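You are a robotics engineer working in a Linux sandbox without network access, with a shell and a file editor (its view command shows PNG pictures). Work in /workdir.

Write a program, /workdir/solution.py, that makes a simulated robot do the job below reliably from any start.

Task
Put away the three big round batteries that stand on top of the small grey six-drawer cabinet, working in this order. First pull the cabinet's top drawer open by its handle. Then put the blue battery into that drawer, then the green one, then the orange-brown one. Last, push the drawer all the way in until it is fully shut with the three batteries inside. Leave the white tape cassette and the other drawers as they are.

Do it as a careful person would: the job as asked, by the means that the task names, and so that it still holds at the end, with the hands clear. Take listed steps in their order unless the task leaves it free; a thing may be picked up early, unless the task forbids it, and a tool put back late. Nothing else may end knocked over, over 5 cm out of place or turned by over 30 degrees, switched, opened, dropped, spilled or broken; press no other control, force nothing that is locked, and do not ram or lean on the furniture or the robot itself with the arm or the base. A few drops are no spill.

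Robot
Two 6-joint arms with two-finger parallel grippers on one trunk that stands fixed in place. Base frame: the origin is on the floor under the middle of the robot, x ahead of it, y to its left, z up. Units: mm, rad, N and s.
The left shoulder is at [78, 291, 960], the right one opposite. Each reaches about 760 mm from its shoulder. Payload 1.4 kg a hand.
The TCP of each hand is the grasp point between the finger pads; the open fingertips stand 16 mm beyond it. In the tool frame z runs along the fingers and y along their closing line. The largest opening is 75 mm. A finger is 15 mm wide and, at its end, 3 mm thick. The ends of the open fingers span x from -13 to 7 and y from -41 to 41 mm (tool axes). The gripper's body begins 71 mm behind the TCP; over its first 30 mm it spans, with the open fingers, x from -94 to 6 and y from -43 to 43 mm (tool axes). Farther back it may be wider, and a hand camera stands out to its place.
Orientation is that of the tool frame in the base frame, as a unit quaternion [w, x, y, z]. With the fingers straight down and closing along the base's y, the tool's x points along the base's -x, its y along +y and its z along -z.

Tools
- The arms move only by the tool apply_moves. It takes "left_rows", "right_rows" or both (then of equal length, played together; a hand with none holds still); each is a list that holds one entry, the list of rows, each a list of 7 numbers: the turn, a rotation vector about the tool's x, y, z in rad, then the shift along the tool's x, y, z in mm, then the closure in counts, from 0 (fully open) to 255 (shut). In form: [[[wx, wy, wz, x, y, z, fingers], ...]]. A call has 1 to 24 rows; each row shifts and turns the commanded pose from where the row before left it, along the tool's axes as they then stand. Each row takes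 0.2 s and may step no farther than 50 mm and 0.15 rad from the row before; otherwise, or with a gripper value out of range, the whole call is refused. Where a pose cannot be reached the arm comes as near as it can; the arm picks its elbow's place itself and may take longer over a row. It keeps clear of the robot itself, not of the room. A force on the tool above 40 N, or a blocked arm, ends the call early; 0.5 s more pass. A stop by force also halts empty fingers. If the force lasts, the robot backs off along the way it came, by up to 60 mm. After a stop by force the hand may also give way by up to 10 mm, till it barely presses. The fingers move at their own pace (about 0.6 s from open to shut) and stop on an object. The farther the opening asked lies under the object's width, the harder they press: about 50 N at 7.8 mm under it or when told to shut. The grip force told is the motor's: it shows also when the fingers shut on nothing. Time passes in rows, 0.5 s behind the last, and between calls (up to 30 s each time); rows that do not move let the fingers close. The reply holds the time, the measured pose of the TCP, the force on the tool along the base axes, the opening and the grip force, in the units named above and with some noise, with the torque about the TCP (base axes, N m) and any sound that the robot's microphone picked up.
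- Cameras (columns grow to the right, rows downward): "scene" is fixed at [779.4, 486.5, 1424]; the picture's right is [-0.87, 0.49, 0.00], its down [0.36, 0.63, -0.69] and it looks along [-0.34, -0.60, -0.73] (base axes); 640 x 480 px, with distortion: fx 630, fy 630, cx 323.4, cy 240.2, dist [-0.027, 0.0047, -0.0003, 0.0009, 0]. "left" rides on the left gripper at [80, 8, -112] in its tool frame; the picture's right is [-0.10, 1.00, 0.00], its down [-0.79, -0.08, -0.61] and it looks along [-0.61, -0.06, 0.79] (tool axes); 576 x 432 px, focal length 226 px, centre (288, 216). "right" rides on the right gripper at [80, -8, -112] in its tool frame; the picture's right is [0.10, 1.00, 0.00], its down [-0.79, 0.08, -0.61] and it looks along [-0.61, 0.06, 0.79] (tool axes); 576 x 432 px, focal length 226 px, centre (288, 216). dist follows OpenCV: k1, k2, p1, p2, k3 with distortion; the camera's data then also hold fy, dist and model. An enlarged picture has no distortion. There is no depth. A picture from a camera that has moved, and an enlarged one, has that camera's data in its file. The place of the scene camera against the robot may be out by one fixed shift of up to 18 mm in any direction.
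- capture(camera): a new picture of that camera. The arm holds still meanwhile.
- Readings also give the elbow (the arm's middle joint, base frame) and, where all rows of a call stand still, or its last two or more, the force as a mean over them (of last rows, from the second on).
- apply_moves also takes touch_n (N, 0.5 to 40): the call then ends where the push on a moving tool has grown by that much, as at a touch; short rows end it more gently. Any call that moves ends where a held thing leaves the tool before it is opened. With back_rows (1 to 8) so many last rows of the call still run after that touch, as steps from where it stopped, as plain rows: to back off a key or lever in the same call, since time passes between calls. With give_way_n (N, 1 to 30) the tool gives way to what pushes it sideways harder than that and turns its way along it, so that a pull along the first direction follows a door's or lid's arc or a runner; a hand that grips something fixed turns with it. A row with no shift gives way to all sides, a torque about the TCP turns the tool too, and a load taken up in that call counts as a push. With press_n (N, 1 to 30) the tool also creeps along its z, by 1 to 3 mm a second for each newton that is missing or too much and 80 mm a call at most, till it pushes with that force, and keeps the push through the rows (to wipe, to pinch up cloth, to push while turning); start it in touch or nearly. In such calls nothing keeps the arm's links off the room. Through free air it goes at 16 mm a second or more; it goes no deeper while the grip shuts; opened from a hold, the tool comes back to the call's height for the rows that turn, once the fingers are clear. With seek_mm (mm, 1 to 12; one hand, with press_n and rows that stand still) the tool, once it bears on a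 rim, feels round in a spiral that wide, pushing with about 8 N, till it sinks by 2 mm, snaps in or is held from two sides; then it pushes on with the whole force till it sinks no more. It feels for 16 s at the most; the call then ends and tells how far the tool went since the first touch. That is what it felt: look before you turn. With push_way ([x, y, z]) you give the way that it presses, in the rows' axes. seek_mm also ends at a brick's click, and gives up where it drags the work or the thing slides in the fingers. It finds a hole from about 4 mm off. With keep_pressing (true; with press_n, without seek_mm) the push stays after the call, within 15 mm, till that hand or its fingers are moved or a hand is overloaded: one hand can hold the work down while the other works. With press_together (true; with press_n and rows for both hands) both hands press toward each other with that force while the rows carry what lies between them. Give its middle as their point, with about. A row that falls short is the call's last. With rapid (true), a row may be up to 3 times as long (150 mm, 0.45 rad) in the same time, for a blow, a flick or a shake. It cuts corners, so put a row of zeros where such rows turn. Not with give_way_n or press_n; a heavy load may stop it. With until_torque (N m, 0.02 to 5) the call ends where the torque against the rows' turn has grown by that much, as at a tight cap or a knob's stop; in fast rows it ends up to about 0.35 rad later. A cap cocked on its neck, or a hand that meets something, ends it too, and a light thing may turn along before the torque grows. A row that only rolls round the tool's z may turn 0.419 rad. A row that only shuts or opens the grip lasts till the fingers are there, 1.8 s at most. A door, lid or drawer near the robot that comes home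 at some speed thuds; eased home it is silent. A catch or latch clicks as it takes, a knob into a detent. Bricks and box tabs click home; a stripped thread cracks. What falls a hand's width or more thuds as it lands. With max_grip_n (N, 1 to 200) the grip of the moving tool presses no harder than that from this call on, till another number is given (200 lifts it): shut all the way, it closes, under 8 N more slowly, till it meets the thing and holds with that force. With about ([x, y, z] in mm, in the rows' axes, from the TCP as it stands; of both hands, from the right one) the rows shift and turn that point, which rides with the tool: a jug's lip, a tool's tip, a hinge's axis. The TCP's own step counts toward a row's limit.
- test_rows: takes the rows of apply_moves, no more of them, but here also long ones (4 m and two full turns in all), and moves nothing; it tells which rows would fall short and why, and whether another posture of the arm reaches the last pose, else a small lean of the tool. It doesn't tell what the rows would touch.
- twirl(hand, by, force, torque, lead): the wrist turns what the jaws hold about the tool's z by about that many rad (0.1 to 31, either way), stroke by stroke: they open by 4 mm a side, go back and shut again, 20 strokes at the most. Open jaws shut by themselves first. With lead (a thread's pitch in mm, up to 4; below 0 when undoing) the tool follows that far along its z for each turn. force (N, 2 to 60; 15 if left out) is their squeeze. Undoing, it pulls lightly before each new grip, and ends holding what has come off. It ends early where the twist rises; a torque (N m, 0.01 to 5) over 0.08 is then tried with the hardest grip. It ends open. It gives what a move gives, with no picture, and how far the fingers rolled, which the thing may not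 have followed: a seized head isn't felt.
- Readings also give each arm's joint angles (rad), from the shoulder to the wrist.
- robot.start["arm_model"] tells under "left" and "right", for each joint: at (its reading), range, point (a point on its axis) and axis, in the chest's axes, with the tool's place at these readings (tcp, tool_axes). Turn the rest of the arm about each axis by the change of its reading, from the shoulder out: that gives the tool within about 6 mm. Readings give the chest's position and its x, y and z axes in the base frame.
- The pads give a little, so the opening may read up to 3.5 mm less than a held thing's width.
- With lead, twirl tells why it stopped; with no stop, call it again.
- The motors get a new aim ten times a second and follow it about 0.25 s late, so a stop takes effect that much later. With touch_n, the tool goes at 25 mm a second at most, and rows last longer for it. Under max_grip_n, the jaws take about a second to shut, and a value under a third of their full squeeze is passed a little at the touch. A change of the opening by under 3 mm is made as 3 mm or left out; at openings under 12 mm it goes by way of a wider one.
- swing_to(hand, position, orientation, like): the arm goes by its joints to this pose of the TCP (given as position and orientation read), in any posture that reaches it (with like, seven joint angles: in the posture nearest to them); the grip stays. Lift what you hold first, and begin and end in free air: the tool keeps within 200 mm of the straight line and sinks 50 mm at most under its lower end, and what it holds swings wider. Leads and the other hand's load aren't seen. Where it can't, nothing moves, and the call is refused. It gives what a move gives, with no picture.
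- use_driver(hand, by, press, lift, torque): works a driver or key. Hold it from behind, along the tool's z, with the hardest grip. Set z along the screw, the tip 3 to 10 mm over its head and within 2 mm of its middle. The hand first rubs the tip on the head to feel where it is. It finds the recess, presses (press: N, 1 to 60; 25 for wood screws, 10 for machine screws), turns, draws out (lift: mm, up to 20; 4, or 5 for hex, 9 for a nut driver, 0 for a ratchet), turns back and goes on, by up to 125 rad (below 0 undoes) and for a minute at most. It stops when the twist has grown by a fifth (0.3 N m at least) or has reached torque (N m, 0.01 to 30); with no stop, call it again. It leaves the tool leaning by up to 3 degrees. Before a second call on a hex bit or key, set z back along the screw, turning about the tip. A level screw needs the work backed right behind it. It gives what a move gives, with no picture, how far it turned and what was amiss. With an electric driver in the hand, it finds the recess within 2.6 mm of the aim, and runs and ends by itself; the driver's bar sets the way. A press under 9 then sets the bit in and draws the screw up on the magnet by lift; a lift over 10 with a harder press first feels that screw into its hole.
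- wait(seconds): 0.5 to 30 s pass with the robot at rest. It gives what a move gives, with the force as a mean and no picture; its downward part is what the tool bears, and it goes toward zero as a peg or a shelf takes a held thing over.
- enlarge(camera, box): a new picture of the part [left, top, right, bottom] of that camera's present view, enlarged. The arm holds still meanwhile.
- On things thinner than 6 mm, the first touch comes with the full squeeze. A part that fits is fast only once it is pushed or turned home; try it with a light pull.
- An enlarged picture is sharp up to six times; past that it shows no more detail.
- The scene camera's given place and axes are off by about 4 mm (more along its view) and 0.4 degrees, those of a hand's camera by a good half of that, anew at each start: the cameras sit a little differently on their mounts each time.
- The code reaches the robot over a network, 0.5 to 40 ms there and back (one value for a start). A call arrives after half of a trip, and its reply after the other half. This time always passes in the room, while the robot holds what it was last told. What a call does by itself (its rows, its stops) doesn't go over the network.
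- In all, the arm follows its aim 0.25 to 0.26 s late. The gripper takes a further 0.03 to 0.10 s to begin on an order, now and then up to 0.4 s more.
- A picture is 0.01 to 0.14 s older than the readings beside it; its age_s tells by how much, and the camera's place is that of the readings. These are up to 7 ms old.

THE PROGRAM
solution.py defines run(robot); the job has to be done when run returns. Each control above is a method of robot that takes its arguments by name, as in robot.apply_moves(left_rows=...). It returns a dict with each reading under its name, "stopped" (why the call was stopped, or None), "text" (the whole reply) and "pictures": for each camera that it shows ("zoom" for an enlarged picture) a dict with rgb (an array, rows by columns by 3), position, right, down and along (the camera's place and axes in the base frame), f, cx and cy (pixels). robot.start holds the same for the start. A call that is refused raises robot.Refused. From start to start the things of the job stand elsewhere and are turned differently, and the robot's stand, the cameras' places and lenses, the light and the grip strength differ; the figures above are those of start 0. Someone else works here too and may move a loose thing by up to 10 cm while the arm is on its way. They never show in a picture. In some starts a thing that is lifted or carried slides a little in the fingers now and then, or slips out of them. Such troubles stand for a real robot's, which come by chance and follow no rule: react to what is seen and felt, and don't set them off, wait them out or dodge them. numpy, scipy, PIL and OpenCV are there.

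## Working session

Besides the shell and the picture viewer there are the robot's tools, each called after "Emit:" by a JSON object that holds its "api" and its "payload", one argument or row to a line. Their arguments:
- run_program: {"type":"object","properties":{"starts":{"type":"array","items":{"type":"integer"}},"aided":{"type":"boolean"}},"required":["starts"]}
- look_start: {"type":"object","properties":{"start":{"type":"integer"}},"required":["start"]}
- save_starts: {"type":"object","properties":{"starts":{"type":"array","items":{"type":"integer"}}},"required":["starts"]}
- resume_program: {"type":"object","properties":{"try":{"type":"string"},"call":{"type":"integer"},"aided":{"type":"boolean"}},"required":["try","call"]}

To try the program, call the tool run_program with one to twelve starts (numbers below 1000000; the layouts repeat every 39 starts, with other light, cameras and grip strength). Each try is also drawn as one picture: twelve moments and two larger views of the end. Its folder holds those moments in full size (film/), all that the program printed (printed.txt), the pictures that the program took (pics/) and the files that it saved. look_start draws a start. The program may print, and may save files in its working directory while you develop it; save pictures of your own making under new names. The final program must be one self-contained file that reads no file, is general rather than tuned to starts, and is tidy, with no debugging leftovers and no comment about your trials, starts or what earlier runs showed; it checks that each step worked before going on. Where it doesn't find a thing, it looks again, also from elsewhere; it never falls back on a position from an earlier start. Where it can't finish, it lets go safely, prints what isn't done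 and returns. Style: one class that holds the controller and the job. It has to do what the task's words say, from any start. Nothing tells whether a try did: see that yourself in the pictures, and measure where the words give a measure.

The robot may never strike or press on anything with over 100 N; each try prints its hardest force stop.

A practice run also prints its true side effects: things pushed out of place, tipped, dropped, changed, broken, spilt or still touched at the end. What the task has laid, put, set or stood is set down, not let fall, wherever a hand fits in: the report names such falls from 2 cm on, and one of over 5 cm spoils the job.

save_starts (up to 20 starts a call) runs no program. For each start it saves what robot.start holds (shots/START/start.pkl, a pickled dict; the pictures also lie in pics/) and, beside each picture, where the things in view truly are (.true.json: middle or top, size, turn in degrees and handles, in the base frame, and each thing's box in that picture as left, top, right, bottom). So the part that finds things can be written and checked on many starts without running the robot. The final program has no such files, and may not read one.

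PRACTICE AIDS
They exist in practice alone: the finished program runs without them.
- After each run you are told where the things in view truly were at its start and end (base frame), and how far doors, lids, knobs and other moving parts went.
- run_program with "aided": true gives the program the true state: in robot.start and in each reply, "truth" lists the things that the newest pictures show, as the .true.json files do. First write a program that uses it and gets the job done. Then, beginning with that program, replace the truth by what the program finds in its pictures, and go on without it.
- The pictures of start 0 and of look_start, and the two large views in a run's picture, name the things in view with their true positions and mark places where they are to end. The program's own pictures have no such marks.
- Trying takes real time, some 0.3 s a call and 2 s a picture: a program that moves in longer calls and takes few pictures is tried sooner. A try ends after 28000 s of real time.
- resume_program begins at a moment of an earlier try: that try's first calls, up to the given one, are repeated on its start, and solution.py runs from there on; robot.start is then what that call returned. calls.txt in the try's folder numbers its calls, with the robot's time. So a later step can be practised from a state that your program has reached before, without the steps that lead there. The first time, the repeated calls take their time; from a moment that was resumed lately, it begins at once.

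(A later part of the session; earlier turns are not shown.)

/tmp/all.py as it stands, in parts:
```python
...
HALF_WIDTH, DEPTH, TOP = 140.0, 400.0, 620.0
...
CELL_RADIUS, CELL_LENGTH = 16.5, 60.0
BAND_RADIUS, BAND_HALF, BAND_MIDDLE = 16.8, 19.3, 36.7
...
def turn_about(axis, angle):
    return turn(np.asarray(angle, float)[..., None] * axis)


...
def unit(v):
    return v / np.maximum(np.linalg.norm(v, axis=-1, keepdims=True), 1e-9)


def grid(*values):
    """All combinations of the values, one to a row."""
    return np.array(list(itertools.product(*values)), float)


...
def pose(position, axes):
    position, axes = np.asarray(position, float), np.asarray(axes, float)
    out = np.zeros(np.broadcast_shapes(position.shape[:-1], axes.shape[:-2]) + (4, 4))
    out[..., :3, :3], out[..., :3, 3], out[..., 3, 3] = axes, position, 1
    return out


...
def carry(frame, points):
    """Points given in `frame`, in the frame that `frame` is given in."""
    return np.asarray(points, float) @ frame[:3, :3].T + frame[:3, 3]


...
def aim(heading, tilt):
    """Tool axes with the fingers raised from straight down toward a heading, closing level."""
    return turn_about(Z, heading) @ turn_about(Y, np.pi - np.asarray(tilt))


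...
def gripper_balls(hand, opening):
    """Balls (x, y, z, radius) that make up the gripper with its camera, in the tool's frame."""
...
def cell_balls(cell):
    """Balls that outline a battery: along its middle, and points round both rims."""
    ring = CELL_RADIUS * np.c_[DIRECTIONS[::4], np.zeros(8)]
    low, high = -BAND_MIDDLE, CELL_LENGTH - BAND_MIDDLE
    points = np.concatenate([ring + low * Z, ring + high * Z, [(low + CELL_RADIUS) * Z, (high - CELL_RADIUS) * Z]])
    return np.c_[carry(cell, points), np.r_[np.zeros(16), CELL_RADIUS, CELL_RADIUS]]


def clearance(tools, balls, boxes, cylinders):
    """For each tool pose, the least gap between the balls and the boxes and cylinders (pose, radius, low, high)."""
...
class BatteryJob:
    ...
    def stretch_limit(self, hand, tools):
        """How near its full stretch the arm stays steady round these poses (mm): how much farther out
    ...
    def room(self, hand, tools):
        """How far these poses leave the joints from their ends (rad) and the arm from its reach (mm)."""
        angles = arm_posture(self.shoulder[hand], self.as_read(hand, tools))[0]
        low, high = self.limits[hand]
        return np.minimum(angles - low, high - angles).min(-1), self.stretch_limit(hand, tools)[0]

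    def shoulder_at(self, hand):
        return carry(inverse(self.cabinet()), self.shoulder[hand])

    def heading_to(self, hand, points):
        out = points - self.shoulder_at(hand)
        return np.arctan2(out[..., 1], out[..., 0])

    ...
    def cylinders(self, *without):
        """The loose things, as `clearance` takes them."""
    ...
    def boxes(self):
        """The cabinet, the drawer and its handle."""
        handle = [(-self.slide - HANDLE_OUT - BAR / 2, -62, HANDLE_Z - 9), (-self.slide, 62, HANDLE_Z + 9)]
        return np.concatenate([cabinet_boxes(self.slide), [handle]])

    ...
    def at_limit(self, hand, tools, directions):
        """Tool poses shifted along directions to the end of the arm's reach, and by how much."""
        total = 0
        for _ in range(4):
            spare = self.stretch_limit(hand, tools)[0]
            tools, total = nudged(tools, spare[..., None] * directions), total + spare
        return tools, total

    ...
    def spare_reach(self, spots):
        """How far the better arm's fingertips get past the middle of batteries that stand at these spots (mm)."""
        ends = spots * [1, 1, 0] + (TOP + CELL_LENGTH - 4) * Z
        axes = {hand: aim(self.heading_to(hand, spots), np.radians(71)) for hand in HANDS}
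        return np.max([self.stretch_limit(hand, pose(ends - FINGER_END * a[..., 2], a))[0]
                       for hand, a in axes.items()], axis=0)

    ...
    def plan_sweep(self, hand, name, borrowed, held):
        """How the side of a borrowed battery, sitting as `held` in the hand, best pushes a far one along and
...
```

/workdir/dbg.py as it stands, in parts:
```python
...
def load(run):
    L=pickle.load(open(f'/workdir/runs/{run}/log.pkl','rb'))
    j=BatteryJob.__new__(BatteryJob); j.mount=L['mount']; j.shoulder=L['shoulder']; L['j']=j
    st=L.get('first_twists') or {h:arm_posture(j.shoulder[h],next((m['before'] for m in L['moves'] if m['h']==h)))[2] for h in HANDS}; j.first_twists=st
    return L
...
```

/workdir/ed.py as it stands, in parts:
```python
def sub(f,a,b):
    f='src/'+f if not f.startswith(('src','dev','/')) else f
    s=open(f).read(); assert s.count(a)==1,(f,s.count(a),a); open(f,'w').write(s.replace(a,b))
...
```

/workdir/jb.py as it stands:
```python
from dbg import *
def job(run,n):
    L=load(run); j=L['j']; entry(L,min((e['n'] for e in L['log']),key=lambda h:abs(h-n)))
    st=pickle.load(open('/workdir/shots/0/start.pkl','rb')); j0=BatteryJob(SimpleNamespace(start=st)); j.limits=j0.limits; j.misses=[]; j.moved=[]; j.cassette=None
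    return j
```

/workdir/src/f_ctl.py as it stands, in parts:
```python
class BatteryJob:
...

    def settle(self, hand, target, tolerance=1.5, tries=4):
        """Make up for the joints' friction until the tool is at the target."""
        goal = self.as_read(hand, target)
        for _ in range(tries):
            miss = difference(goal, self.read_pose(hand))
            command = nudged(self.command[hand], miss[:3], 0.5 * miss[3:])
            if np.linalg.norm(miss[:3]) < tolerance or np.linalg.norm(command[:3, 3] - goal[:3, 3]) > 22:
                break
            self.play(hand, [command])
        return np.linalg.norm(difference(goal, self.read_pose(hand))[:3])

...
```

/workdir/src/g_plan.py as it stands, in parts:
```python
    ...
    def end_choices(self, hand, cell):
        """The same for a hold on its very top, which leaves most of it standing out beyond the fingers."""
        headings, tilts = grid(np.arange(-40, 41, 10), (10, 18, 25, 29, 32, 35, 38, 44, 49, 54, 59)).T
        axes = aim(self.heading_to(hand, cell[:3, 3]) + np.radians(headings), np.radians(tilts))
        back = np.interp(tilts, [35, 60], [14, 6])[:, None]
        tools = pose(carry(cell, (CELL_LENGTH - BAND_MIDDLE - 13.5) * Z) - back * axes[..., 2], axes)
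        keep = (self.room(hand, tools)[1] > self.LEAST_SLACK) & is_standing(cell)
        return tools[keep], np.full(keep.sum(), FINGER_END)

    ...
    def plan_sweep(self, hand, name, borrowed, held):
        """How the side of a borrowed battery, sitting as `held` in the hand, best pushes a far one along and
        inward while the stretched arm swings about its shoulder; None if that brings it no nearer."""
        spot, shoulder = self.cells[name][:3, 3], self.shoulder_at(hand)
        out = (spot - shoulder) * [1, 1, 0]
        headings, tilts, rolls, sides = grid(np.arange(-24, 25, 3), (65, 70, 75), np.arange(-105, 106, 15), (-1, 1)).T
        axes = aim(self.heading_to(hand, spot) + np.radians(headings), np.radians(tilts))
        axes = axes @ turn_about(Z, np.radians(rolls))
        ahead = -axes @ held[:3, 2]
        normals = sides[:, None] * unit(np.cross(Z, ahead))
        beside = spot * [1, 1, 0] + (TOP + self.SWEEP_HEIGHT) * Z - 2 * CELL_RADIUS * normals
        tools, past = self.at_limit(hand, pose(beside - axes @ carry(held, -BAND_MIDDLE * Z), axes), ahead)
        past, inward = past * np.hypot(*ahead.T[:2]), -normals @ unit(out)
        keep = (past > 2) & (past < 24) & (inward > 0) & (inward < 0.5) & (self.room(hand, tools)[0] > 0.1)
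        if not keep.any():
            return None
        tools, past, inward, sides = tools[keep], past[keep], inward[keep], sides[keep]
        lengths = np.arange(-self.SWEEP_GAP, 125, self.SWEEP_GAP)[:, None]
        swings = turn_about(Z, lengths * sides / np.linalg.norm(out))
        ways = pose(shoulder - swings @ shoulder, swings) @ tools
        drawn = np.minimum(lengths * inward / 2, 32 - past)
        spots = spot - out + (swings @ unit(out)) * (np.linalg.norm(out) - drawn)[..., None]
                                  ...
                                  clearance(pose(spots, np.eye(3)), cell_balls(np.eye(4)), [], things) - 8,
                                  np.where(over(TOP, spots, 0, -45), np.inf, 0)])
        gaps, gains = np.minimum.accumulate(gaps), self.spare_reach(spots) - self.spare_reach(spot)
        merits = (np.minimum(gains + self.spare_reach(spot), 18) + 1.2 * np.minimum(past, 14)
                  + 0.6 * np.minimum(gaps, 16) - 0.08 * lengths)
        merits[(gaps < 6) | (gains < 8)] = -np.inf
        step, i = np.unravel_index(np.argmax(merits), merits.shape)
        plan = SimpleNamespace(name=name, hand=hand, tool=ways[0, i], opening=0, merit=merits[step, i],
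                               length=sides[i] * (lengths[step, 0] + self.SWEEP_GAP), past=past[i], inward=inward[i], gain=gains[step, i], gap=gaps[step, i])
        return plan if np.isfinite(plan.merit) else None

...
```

```bash
cd /workdir; cat > /tmp/r3.py <<'E'
import sys; sys.path.insert(0,'/workdir')
from jb import *
def ts(T): return f"{T[:3,3]} az {np.degrees(np.arctan2(T[1,2],T[0,2])):.0f} tilt {np.degrees(np.arccos(-T[2,2])):.0f} roll {np.degrees(np.arctan2(T[2,1],-T[2,0])):.0f}"
def table(self,hand,name,borrowed,held,H=46):
    spot, shoulder = self.cells[name][:3, 3], self.shoulder_at(hand)
    out = (spot - shoulder) * [1, 1, 0]
    G=grid(np.arange(-24, 25, 2), (62,65,68,71,74,77), np.arange(-105, 106, 7.5), (-1, 1)); headings, tilts, rolls, sides = G.T
    axes = aim(self.heading_to(hand, spot) + np.radians(headings), np.radians(tilts))
    axes = axes @ turn_about(Z, np.radians(rolls))
    ahead = -axes @ held[:3, 2]
    normals = sides[:, None] * unit(np.cross(Z, ahead))
    beside = spot * [1, 1, 0] + (TOP + H) * Z - 2 * CELL_RADIUS * normals
    tools, past = self.at_limit(hand, pose(beside - axes @ carry(held, -BAND_MIDDLE * Z), axes), ahead)
    past, inward = past * np.hypot(*ahead.T[:2]), -normals @ unit(out)
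    things, grip = self.cylinders(name, borrowed), gripper_balls(hand, 2 * CELL_RADIUS)
    gap=clearance(tools, np.concatenate([grip, cell_balls(held)]), self.boxes(), things)
    jr=self.room(hand, tools)[0]
    for lo,hi in((-.2,-.1),(-.1,0),(0,.1),(.1,.2),(.2,.3),(.3,.5)):
      for side in (-1,1):
        k=np.flatnonzero((inward>lo)&(inward<=hi)&(jr>.1)&(gap>5)&(sides==side))
        if len(k):
            i=k[np.argmax(past[k])]; print(lo,hi,side,G[i],f'past {past[i]:.1f} inw {inward[i]:.2f} gap {gap[i]:.0f} dip {np.degrees(np.arcsin(ahead[i,2])):.0f} lim {self.stretch_limit(hand,tools[i])[1]:.1f}')
for n in (170,177):
    j=job('056_start97',n); L=load('056_start97'); e=min(L['log'],key=lambda e:abs(e['n']-n)); print(e['n'],e['st']); held=e['holding'][1]
    j.hold=SimpleNamespace(cell=held); j.stowed=[]; j.cassette=np.array([249,0,640.])
    print(j.spare_reach(j.cells['blue'][:3,3]), j.cells['blue'][:3,3], j.shoulder_at('right'), j.shoulder_at('left'))
    s=j.plan_sweep('right','blue','green',held)
    print(s and (ts(s.tool),{k:round(float(v),2) for k,v in vars(s).items() if k in('length','past','inward','gain','gap','merit')}))
    table(j,'right','blue','green',held)
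E
python3 /tmp/r3.py
```

```text
170 still_held<replan<bring_nearer<stow
-30.135556725722985 [176.  -56.6 656.5] [-524.1 -277.2  960. ] [-523.6  322.8  960. ]
('[ 148.4 -111.5  681.7] az -4 tilt 65 roll 105', {'merit': 23.41, 'length': 120.0, 'past': 5.31, 'inward': 0.18, 'gain': 48.0, 'gap': 13.02})
-0.2 -0.1 -1 [-20.  65. 105.  -1.] past 15.2 inw -0.19 gap 15 dip -14 lim 9.8
-0.2 -0.1 1 [ 22.  68. -90.   1.] past 13.6 inw -0.20 gap 26 dip -19 lim 10.0
-0.1 0 -1 [-14.  77.  30.  -1.] past 8.5 inw -0.10 gap 7 dip -39 lim 9.8
-0.1 0 1 [ 0.  77.  -7.5  1. ] past 8.2 inw -0.09 gap 7 dip -44 lim 10.0
0 0.1 -1 [ 14.   77.  -22.5  -1. ] past 5.2 inw 0.02 gap 7 dip -41 lim 10.1
0 0.1 1 [-20.   77.   37.5   1. ] past 5.5 inw 0.06 gap 5 dip -36 lim 9.8
0.1 0.2 -1 [ 24.   68.  -97.5  -1. ] past 4.9 inw 0.14 gap 22 dip -15 lim 10.0
0.1 0.2 1 [-24.  65. 105.   1.] past 5.9 inw 0.12 gap 23 dip -14 lim 9.8
0.2 0.3 -1 [ 20.   68.  -97.5  -1. ] past 3.8 inw 0.21 gap 22 dip -15 lim 9.9
0.2 0.3 1 [-22.   68.   82.5   1. ] past 4.4 inw 0.21 gap 30 dip -23 lim 9.8
0.3 0.5 -1 [ 16.   68.  -82.5  -1. ] past 0.2 inw 0.31 gap 30 dip -23 lim 10.0
0.3 0.5 1 [-16.   68.   82.5   1. ] past 0.9 inw 0.31 gap 31 dip -23 lim 9.8
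177 still_held<replan<hover<bring_nearer<stow
-32.86756179584613 [173.8 -56.3 655.5] [-524.3 -277.   960. ] [-523.4  323.   960. ]
None
-0.2 -0.1 -1 [-22.   68.   97.5  -1. ] past 9.3 inw -0.19 gap 19 dip -15 lim 11.1
-0.2 -0.1 1 [ 18.   77.  -52.5   1. ] past 6.7 inw -0.20 gap 28 dip -30 lim 11.6
-0.1 0 -1 [-6. 77. 15. -1.] past 4.1 inw -0.09 gap 8 dip -44 lim 11.2
-0.1 0 1 [ 0.  77.  -7.5  1. ] past 3.9 inw -0.10 gap 11 dip -45 lim 11.4
0 0.1 -1 [ 10.  77. -15.  -1.] past 1.3 inw 0.02 gap 6 dip -44 lim 11.3
0 0.1 1 [-20.  77.  30.   1.] past 0.5 inw 0.01 gap 5 dip -40 lim 11.4
0.1 0.2 -1 [ 10.   77.  -22.5  -1. ] past -0.2 inw 0.10 gap 10 dip -42 lim 11.3
0.1 0.2 1 [-18.   77.   37.5   1. ] past -0.1 inw 0.11 gap 9 dip -37 lim 11.4
0.2 0.3 -1 [ 22.   65.  -97.5  -1. ] past -1.7 inw 0.20 gap 30 dip -17 lim 11.5
0.2 0.3 1 [-22.   65.   97.5   1. ] past -1.2 inw 0.20 gap 31 dip -17 lim 11.3
0.3 0.5 -1 [ 16.   71.  -67.5  -1. ] past -4.4 inw 0.31 gap 35 dip -28 lim 11.2
0.3 0.5 1 [-16.   71.   67.5   1. ] past -4.7 inw 0.31 gap 34 dip -28 lim 11.3
```

```bash
cd /workdir; cat > /tmp/e.py <<'E'
from ed import *
sub('g_plan.py','BAND_MIDDLE - 13.5) * Z)','BAND_MIDDLE - 10) * Z)')
sub('g_plan.py','keep = (past > 2) &','keep = (past > -1) &')
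sub('g_plan.py','np.arange(-24, 25, 3), (65, 70, 75), np.arange(-105, 106, 15)','np.arange(-24, 25, 3), (66, 71, 76), np.arange(-105, 106, 15)')
sub('f_ctl.py','tolerance=1.5, tries=4','tolerance=1.5, tries=6')
E
python3 /tmp/e.py; ./build.sh dev
```

```text
(no output)
```

Emit:
{"api": "run_program", "payload": {
  "starts": [97,136,128],
  "aided": true
}}

```text
start 97: the program ran to its end; ended at 503 s after 396 calls; force stops 0; side effects: none; picture: runs/057_start97/film.png
truly, at the start (base frame, mm): top manuals cabinet drawer middle [698.0, -20.0, 537.0], slid to 0.0 (shut 0.0, open 315.0); d cell middle [757.0, -75.0, 650.0], turned -73.0 degrees; d cell middle [664.0, -126.0, 650.0], turned -136.0 degrees; d cell middle [662.0, -45.0, 650.0], turned -52.0 degrees; dehumidifier power button middle [612.0, -465.0, 920.0], slid to -0.0 (shut 0.0, open 4.0)
truly, at the end (base frame, mm): top manuals cabinet drawer middle [698.0, -20.0, 537.0], slid to 0.0 (shut 0.0, open 315.0); d cell middle [741.0, 4.0, 545.0], turned -126.0 degrees; d cell middle [689.0, -29.0, 545.0], turned -108.0 degrees; d cell middle [754.0, -64.0, 545.0], turned -21.0 degrees; dehumidifier power button middle [612.0, -465.0, 920.0], slid to -0.0 (shut 0.0, open 4.0); furnace service switch middle [475.0, 548.0, 780.0], turned to 50.0 degrees (shut 0.0, open 50.0); humidity dial middle [605.0, -670.0, 912.0], turned to 70.0 degrees (shut 0.0, open 140.0); furnace burner door middle [298.0, 593.0, 1160.0], turned to 0.0 degrees (shut 0.0, open 100.0)
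truly, parts that move: top manuals cabinet drawer slides from 0 (shut) to 315 (open) mm: 0 at the start, 0 to 240.6 on the way, 0 at the end; dehumidifier power button slides from 0 (shut) to 4 (open) mm: -0 at the start, -0 to -0 on the way, -0 at the end; furnace burner door turns from 0 (shut) to 100 (open) degrees: 0 at the start, 0 to 0 on the way, 0 at the end; second manuals cabinet drawer slides from 0 (shut) to 315 (open) mm: 0 at the start, 0 to 0 on the way, 0 at the end; third manuals cabinet drawer slides from 0 (shut) to 315 (open) mm: 0 at the start, 0 to 0 on the way, 0 at the end; fourth manuals cabinet drawer slides from 0 (shut) to 315 (open) mm: 0 at the start, 0 to 0 on the way, 0 at the end; fifth manuals cabinet drawer slides from 0 (shut) to 315 (open) mm: 0 at the start, 0 to 0 on the way, 0 at the end; furnace service switch turns from 0 (shut) to 50 (open) degrees: 50 at the start, 50 to 50 on the way, 50 at the end
Done: open the top drawer.
Done: put the blue battery in.
Done: put the green battery in.
Done: put the orange-brown battery in.
Done: shut the drawer.

start 136: the program ran to its end; ended at 540 s after 439 calls; force stops 0; side effects: none; picture: runs/057_start136/film.png
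truly, at the start (base frame, mm): top manuals cabinet drawer middle [698.0, -20.0, 537.0], slid to 0.0 (shut 0.0, open 315.0); d cell middle [757.0, -75.0, 650.0], turned -73.0 degrees; d cell middle [664.0, -126.0, 650.0], turned -136.0 degrees; d cell middle [662.0, -45.0, 650.0], turned -52.0 degrees; dehumidifier power button middle [612.0, -465.0, 920.0], slid to -0.0 (shut 0.0, open 4.0)
truly, at the end (base frame, mm): top manuals cabinet drawer middle [698.0, -20.0, 537.0], slid to 0.0 (shut 0.0, open 315.0); d cell middle [778.0, -66.0, 545.0], turned -86.0 degrees; d cell middle [748.0, 15.0, 545.0], turned -171.0 degrees; d cell middle [703.0, -46.0, 545.0], turned 17.0 degrees; dehumidifier power button middle [612.0, -465.0, 920.0], slid to -0.0 (shut 0.0, open 4.0); humidity dial middle [605.0, -670.0, 912.0], turned to 70.0 degrees (shut 0.0, open 140.0); furnace burner door middle [298.0, 593.0, 1160.0], turned to 0.0 degrees (shut 0.0, open 100.0)
truly, parts that move: top manuals cabinet drawer slides from 0 (shut) to 315 (open) mm: 0 at the start, 0 to 245 on the way, 0 at the end; dehumidifier power button slides from 0 (shut) to 4 (open) mm: -0 at the start, -0 to -0 on the way, -0 at the end; furnace burner door turns from 0 (shut) to 100 (open) degrees: 0 at the start, 0 to 0 on the way, 0 at the end; second manuals cabinet drawer slides from 0 (shut) to 315 (open) mm: 0 at the start, 0 to 0 on the way, 0 at the end; third manuals cabinet drawer slides from 0 (shut) to 315 (open) mm: 0 at the start, 0 to 0 on the way, 0 at the end; fourth manuals cabinet drawer slides from 0 (shut) to 315 (open) mm: 0 at the start, 0 to 0 on the way, 0 at the end; fifth manuals cabinet drawer slides from 0 (shut) to 315 (open) mm: 0 at the start, 0 to 0 on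 the way, 0 at the end; furnace service switch turns from 0 (shut) to 50 (open) degrees: 50 at the start, 50 to 50 on the way, 50 at the end
Done: open the top drawer.
Done: put the blue battery in.
Done: put the green battery in.
Done: put the orange-brown battery in.
Done: shut the drawer.

start 128: the program ran to its end; ended at 364 s after 290 calls; force stops 1, the hardest at 40 N; side effects: none; picture: runs/057_start128/film.png
truly, at the start (base frame, mm): top manuals cabinet drawer middle [648.0, -70.0, 537.0], slid to 0.0 (shut 0.0, open 315.0); d cell middle [666.0, -43.0, 650.0], turned -78.0 degrees; d cell middle [637.0, 41.0, 650.0], turned -146.0 degrees; d cell middle [751.0, -75.0, 650.0], turned -161.0 degrees; furnace service switch middle [425.0, 498.0, 780.0], turned to 50.0 degrees (shut 0.0, open 50.0)
truly, at the end (base frame, mm): top manuals cabinet drawer middle [648.0, -70.0, 537.0], slid to 0.0 (shut 0.0, open 315.0); d cell middle [678.0, -107.0, 531.0], turned -54.0 degrees; d cell middle [686.0, -33.0, 545.0], turned 165.0 degrees; furnace service switch middle [425.0, 498.0, 780.0], turned to 50.0 degrees (shut 0.0, open 50.0); furnace burner door middle [248.0, 543.0, 1160.0], turned to 0.0 degrees (shut 0.0, open 100.0)
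truly, parts that move: top manuals cabinet drawer slides from 0 (shut) to 315 (open) mm: 0 at the start, 0 to 235.5 on the way, 0 at the end; furnace service switch turns from 0 (shut) to 50 (open) degrees: 50 at the start, 50 to 50 on the way, 50 at the end; furnace burner door turns from 0 (shut) to 100 (open) degrees: 0 at the start, 0 to 0 on the way, 0 at the end; second manuals cabinet drawer slides from 0 (shut) to 315 (open) mm: 0 at the start, 0 to 0 on the way, 0 at the end; third manuals cabinet drawer slides from 0 (shut) to 315 (open) mm: 0 at the start, 0 to 0 on the way, 0 at the end; fourth manuals cabinet drawer slides from 0 (shut) to 315 (open) mm: 0 at the start, 0 to 0 on the way, 0 at the end; fifth manuals cabinet drawer slides from 0 (shut) to 315 (open) mm: 0 at the start, 0 to 0 on the way, 0 at the end; dehumidifier power button slides from 0 (shut) to 4 (open) mm: -0 at the start, -0 to -0 on the way, -0 at the end
Done: open the top drawer.
An attempt was broken off: the right arm was stopped: stopped in row 11 (right hand): the held thing left the tool; the commanded pose is now the measured one.
Done: put the blue battery in.
Done: put the green battery in.
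Done: put the orange-brown battery in.
Done: shut the drawer.
```

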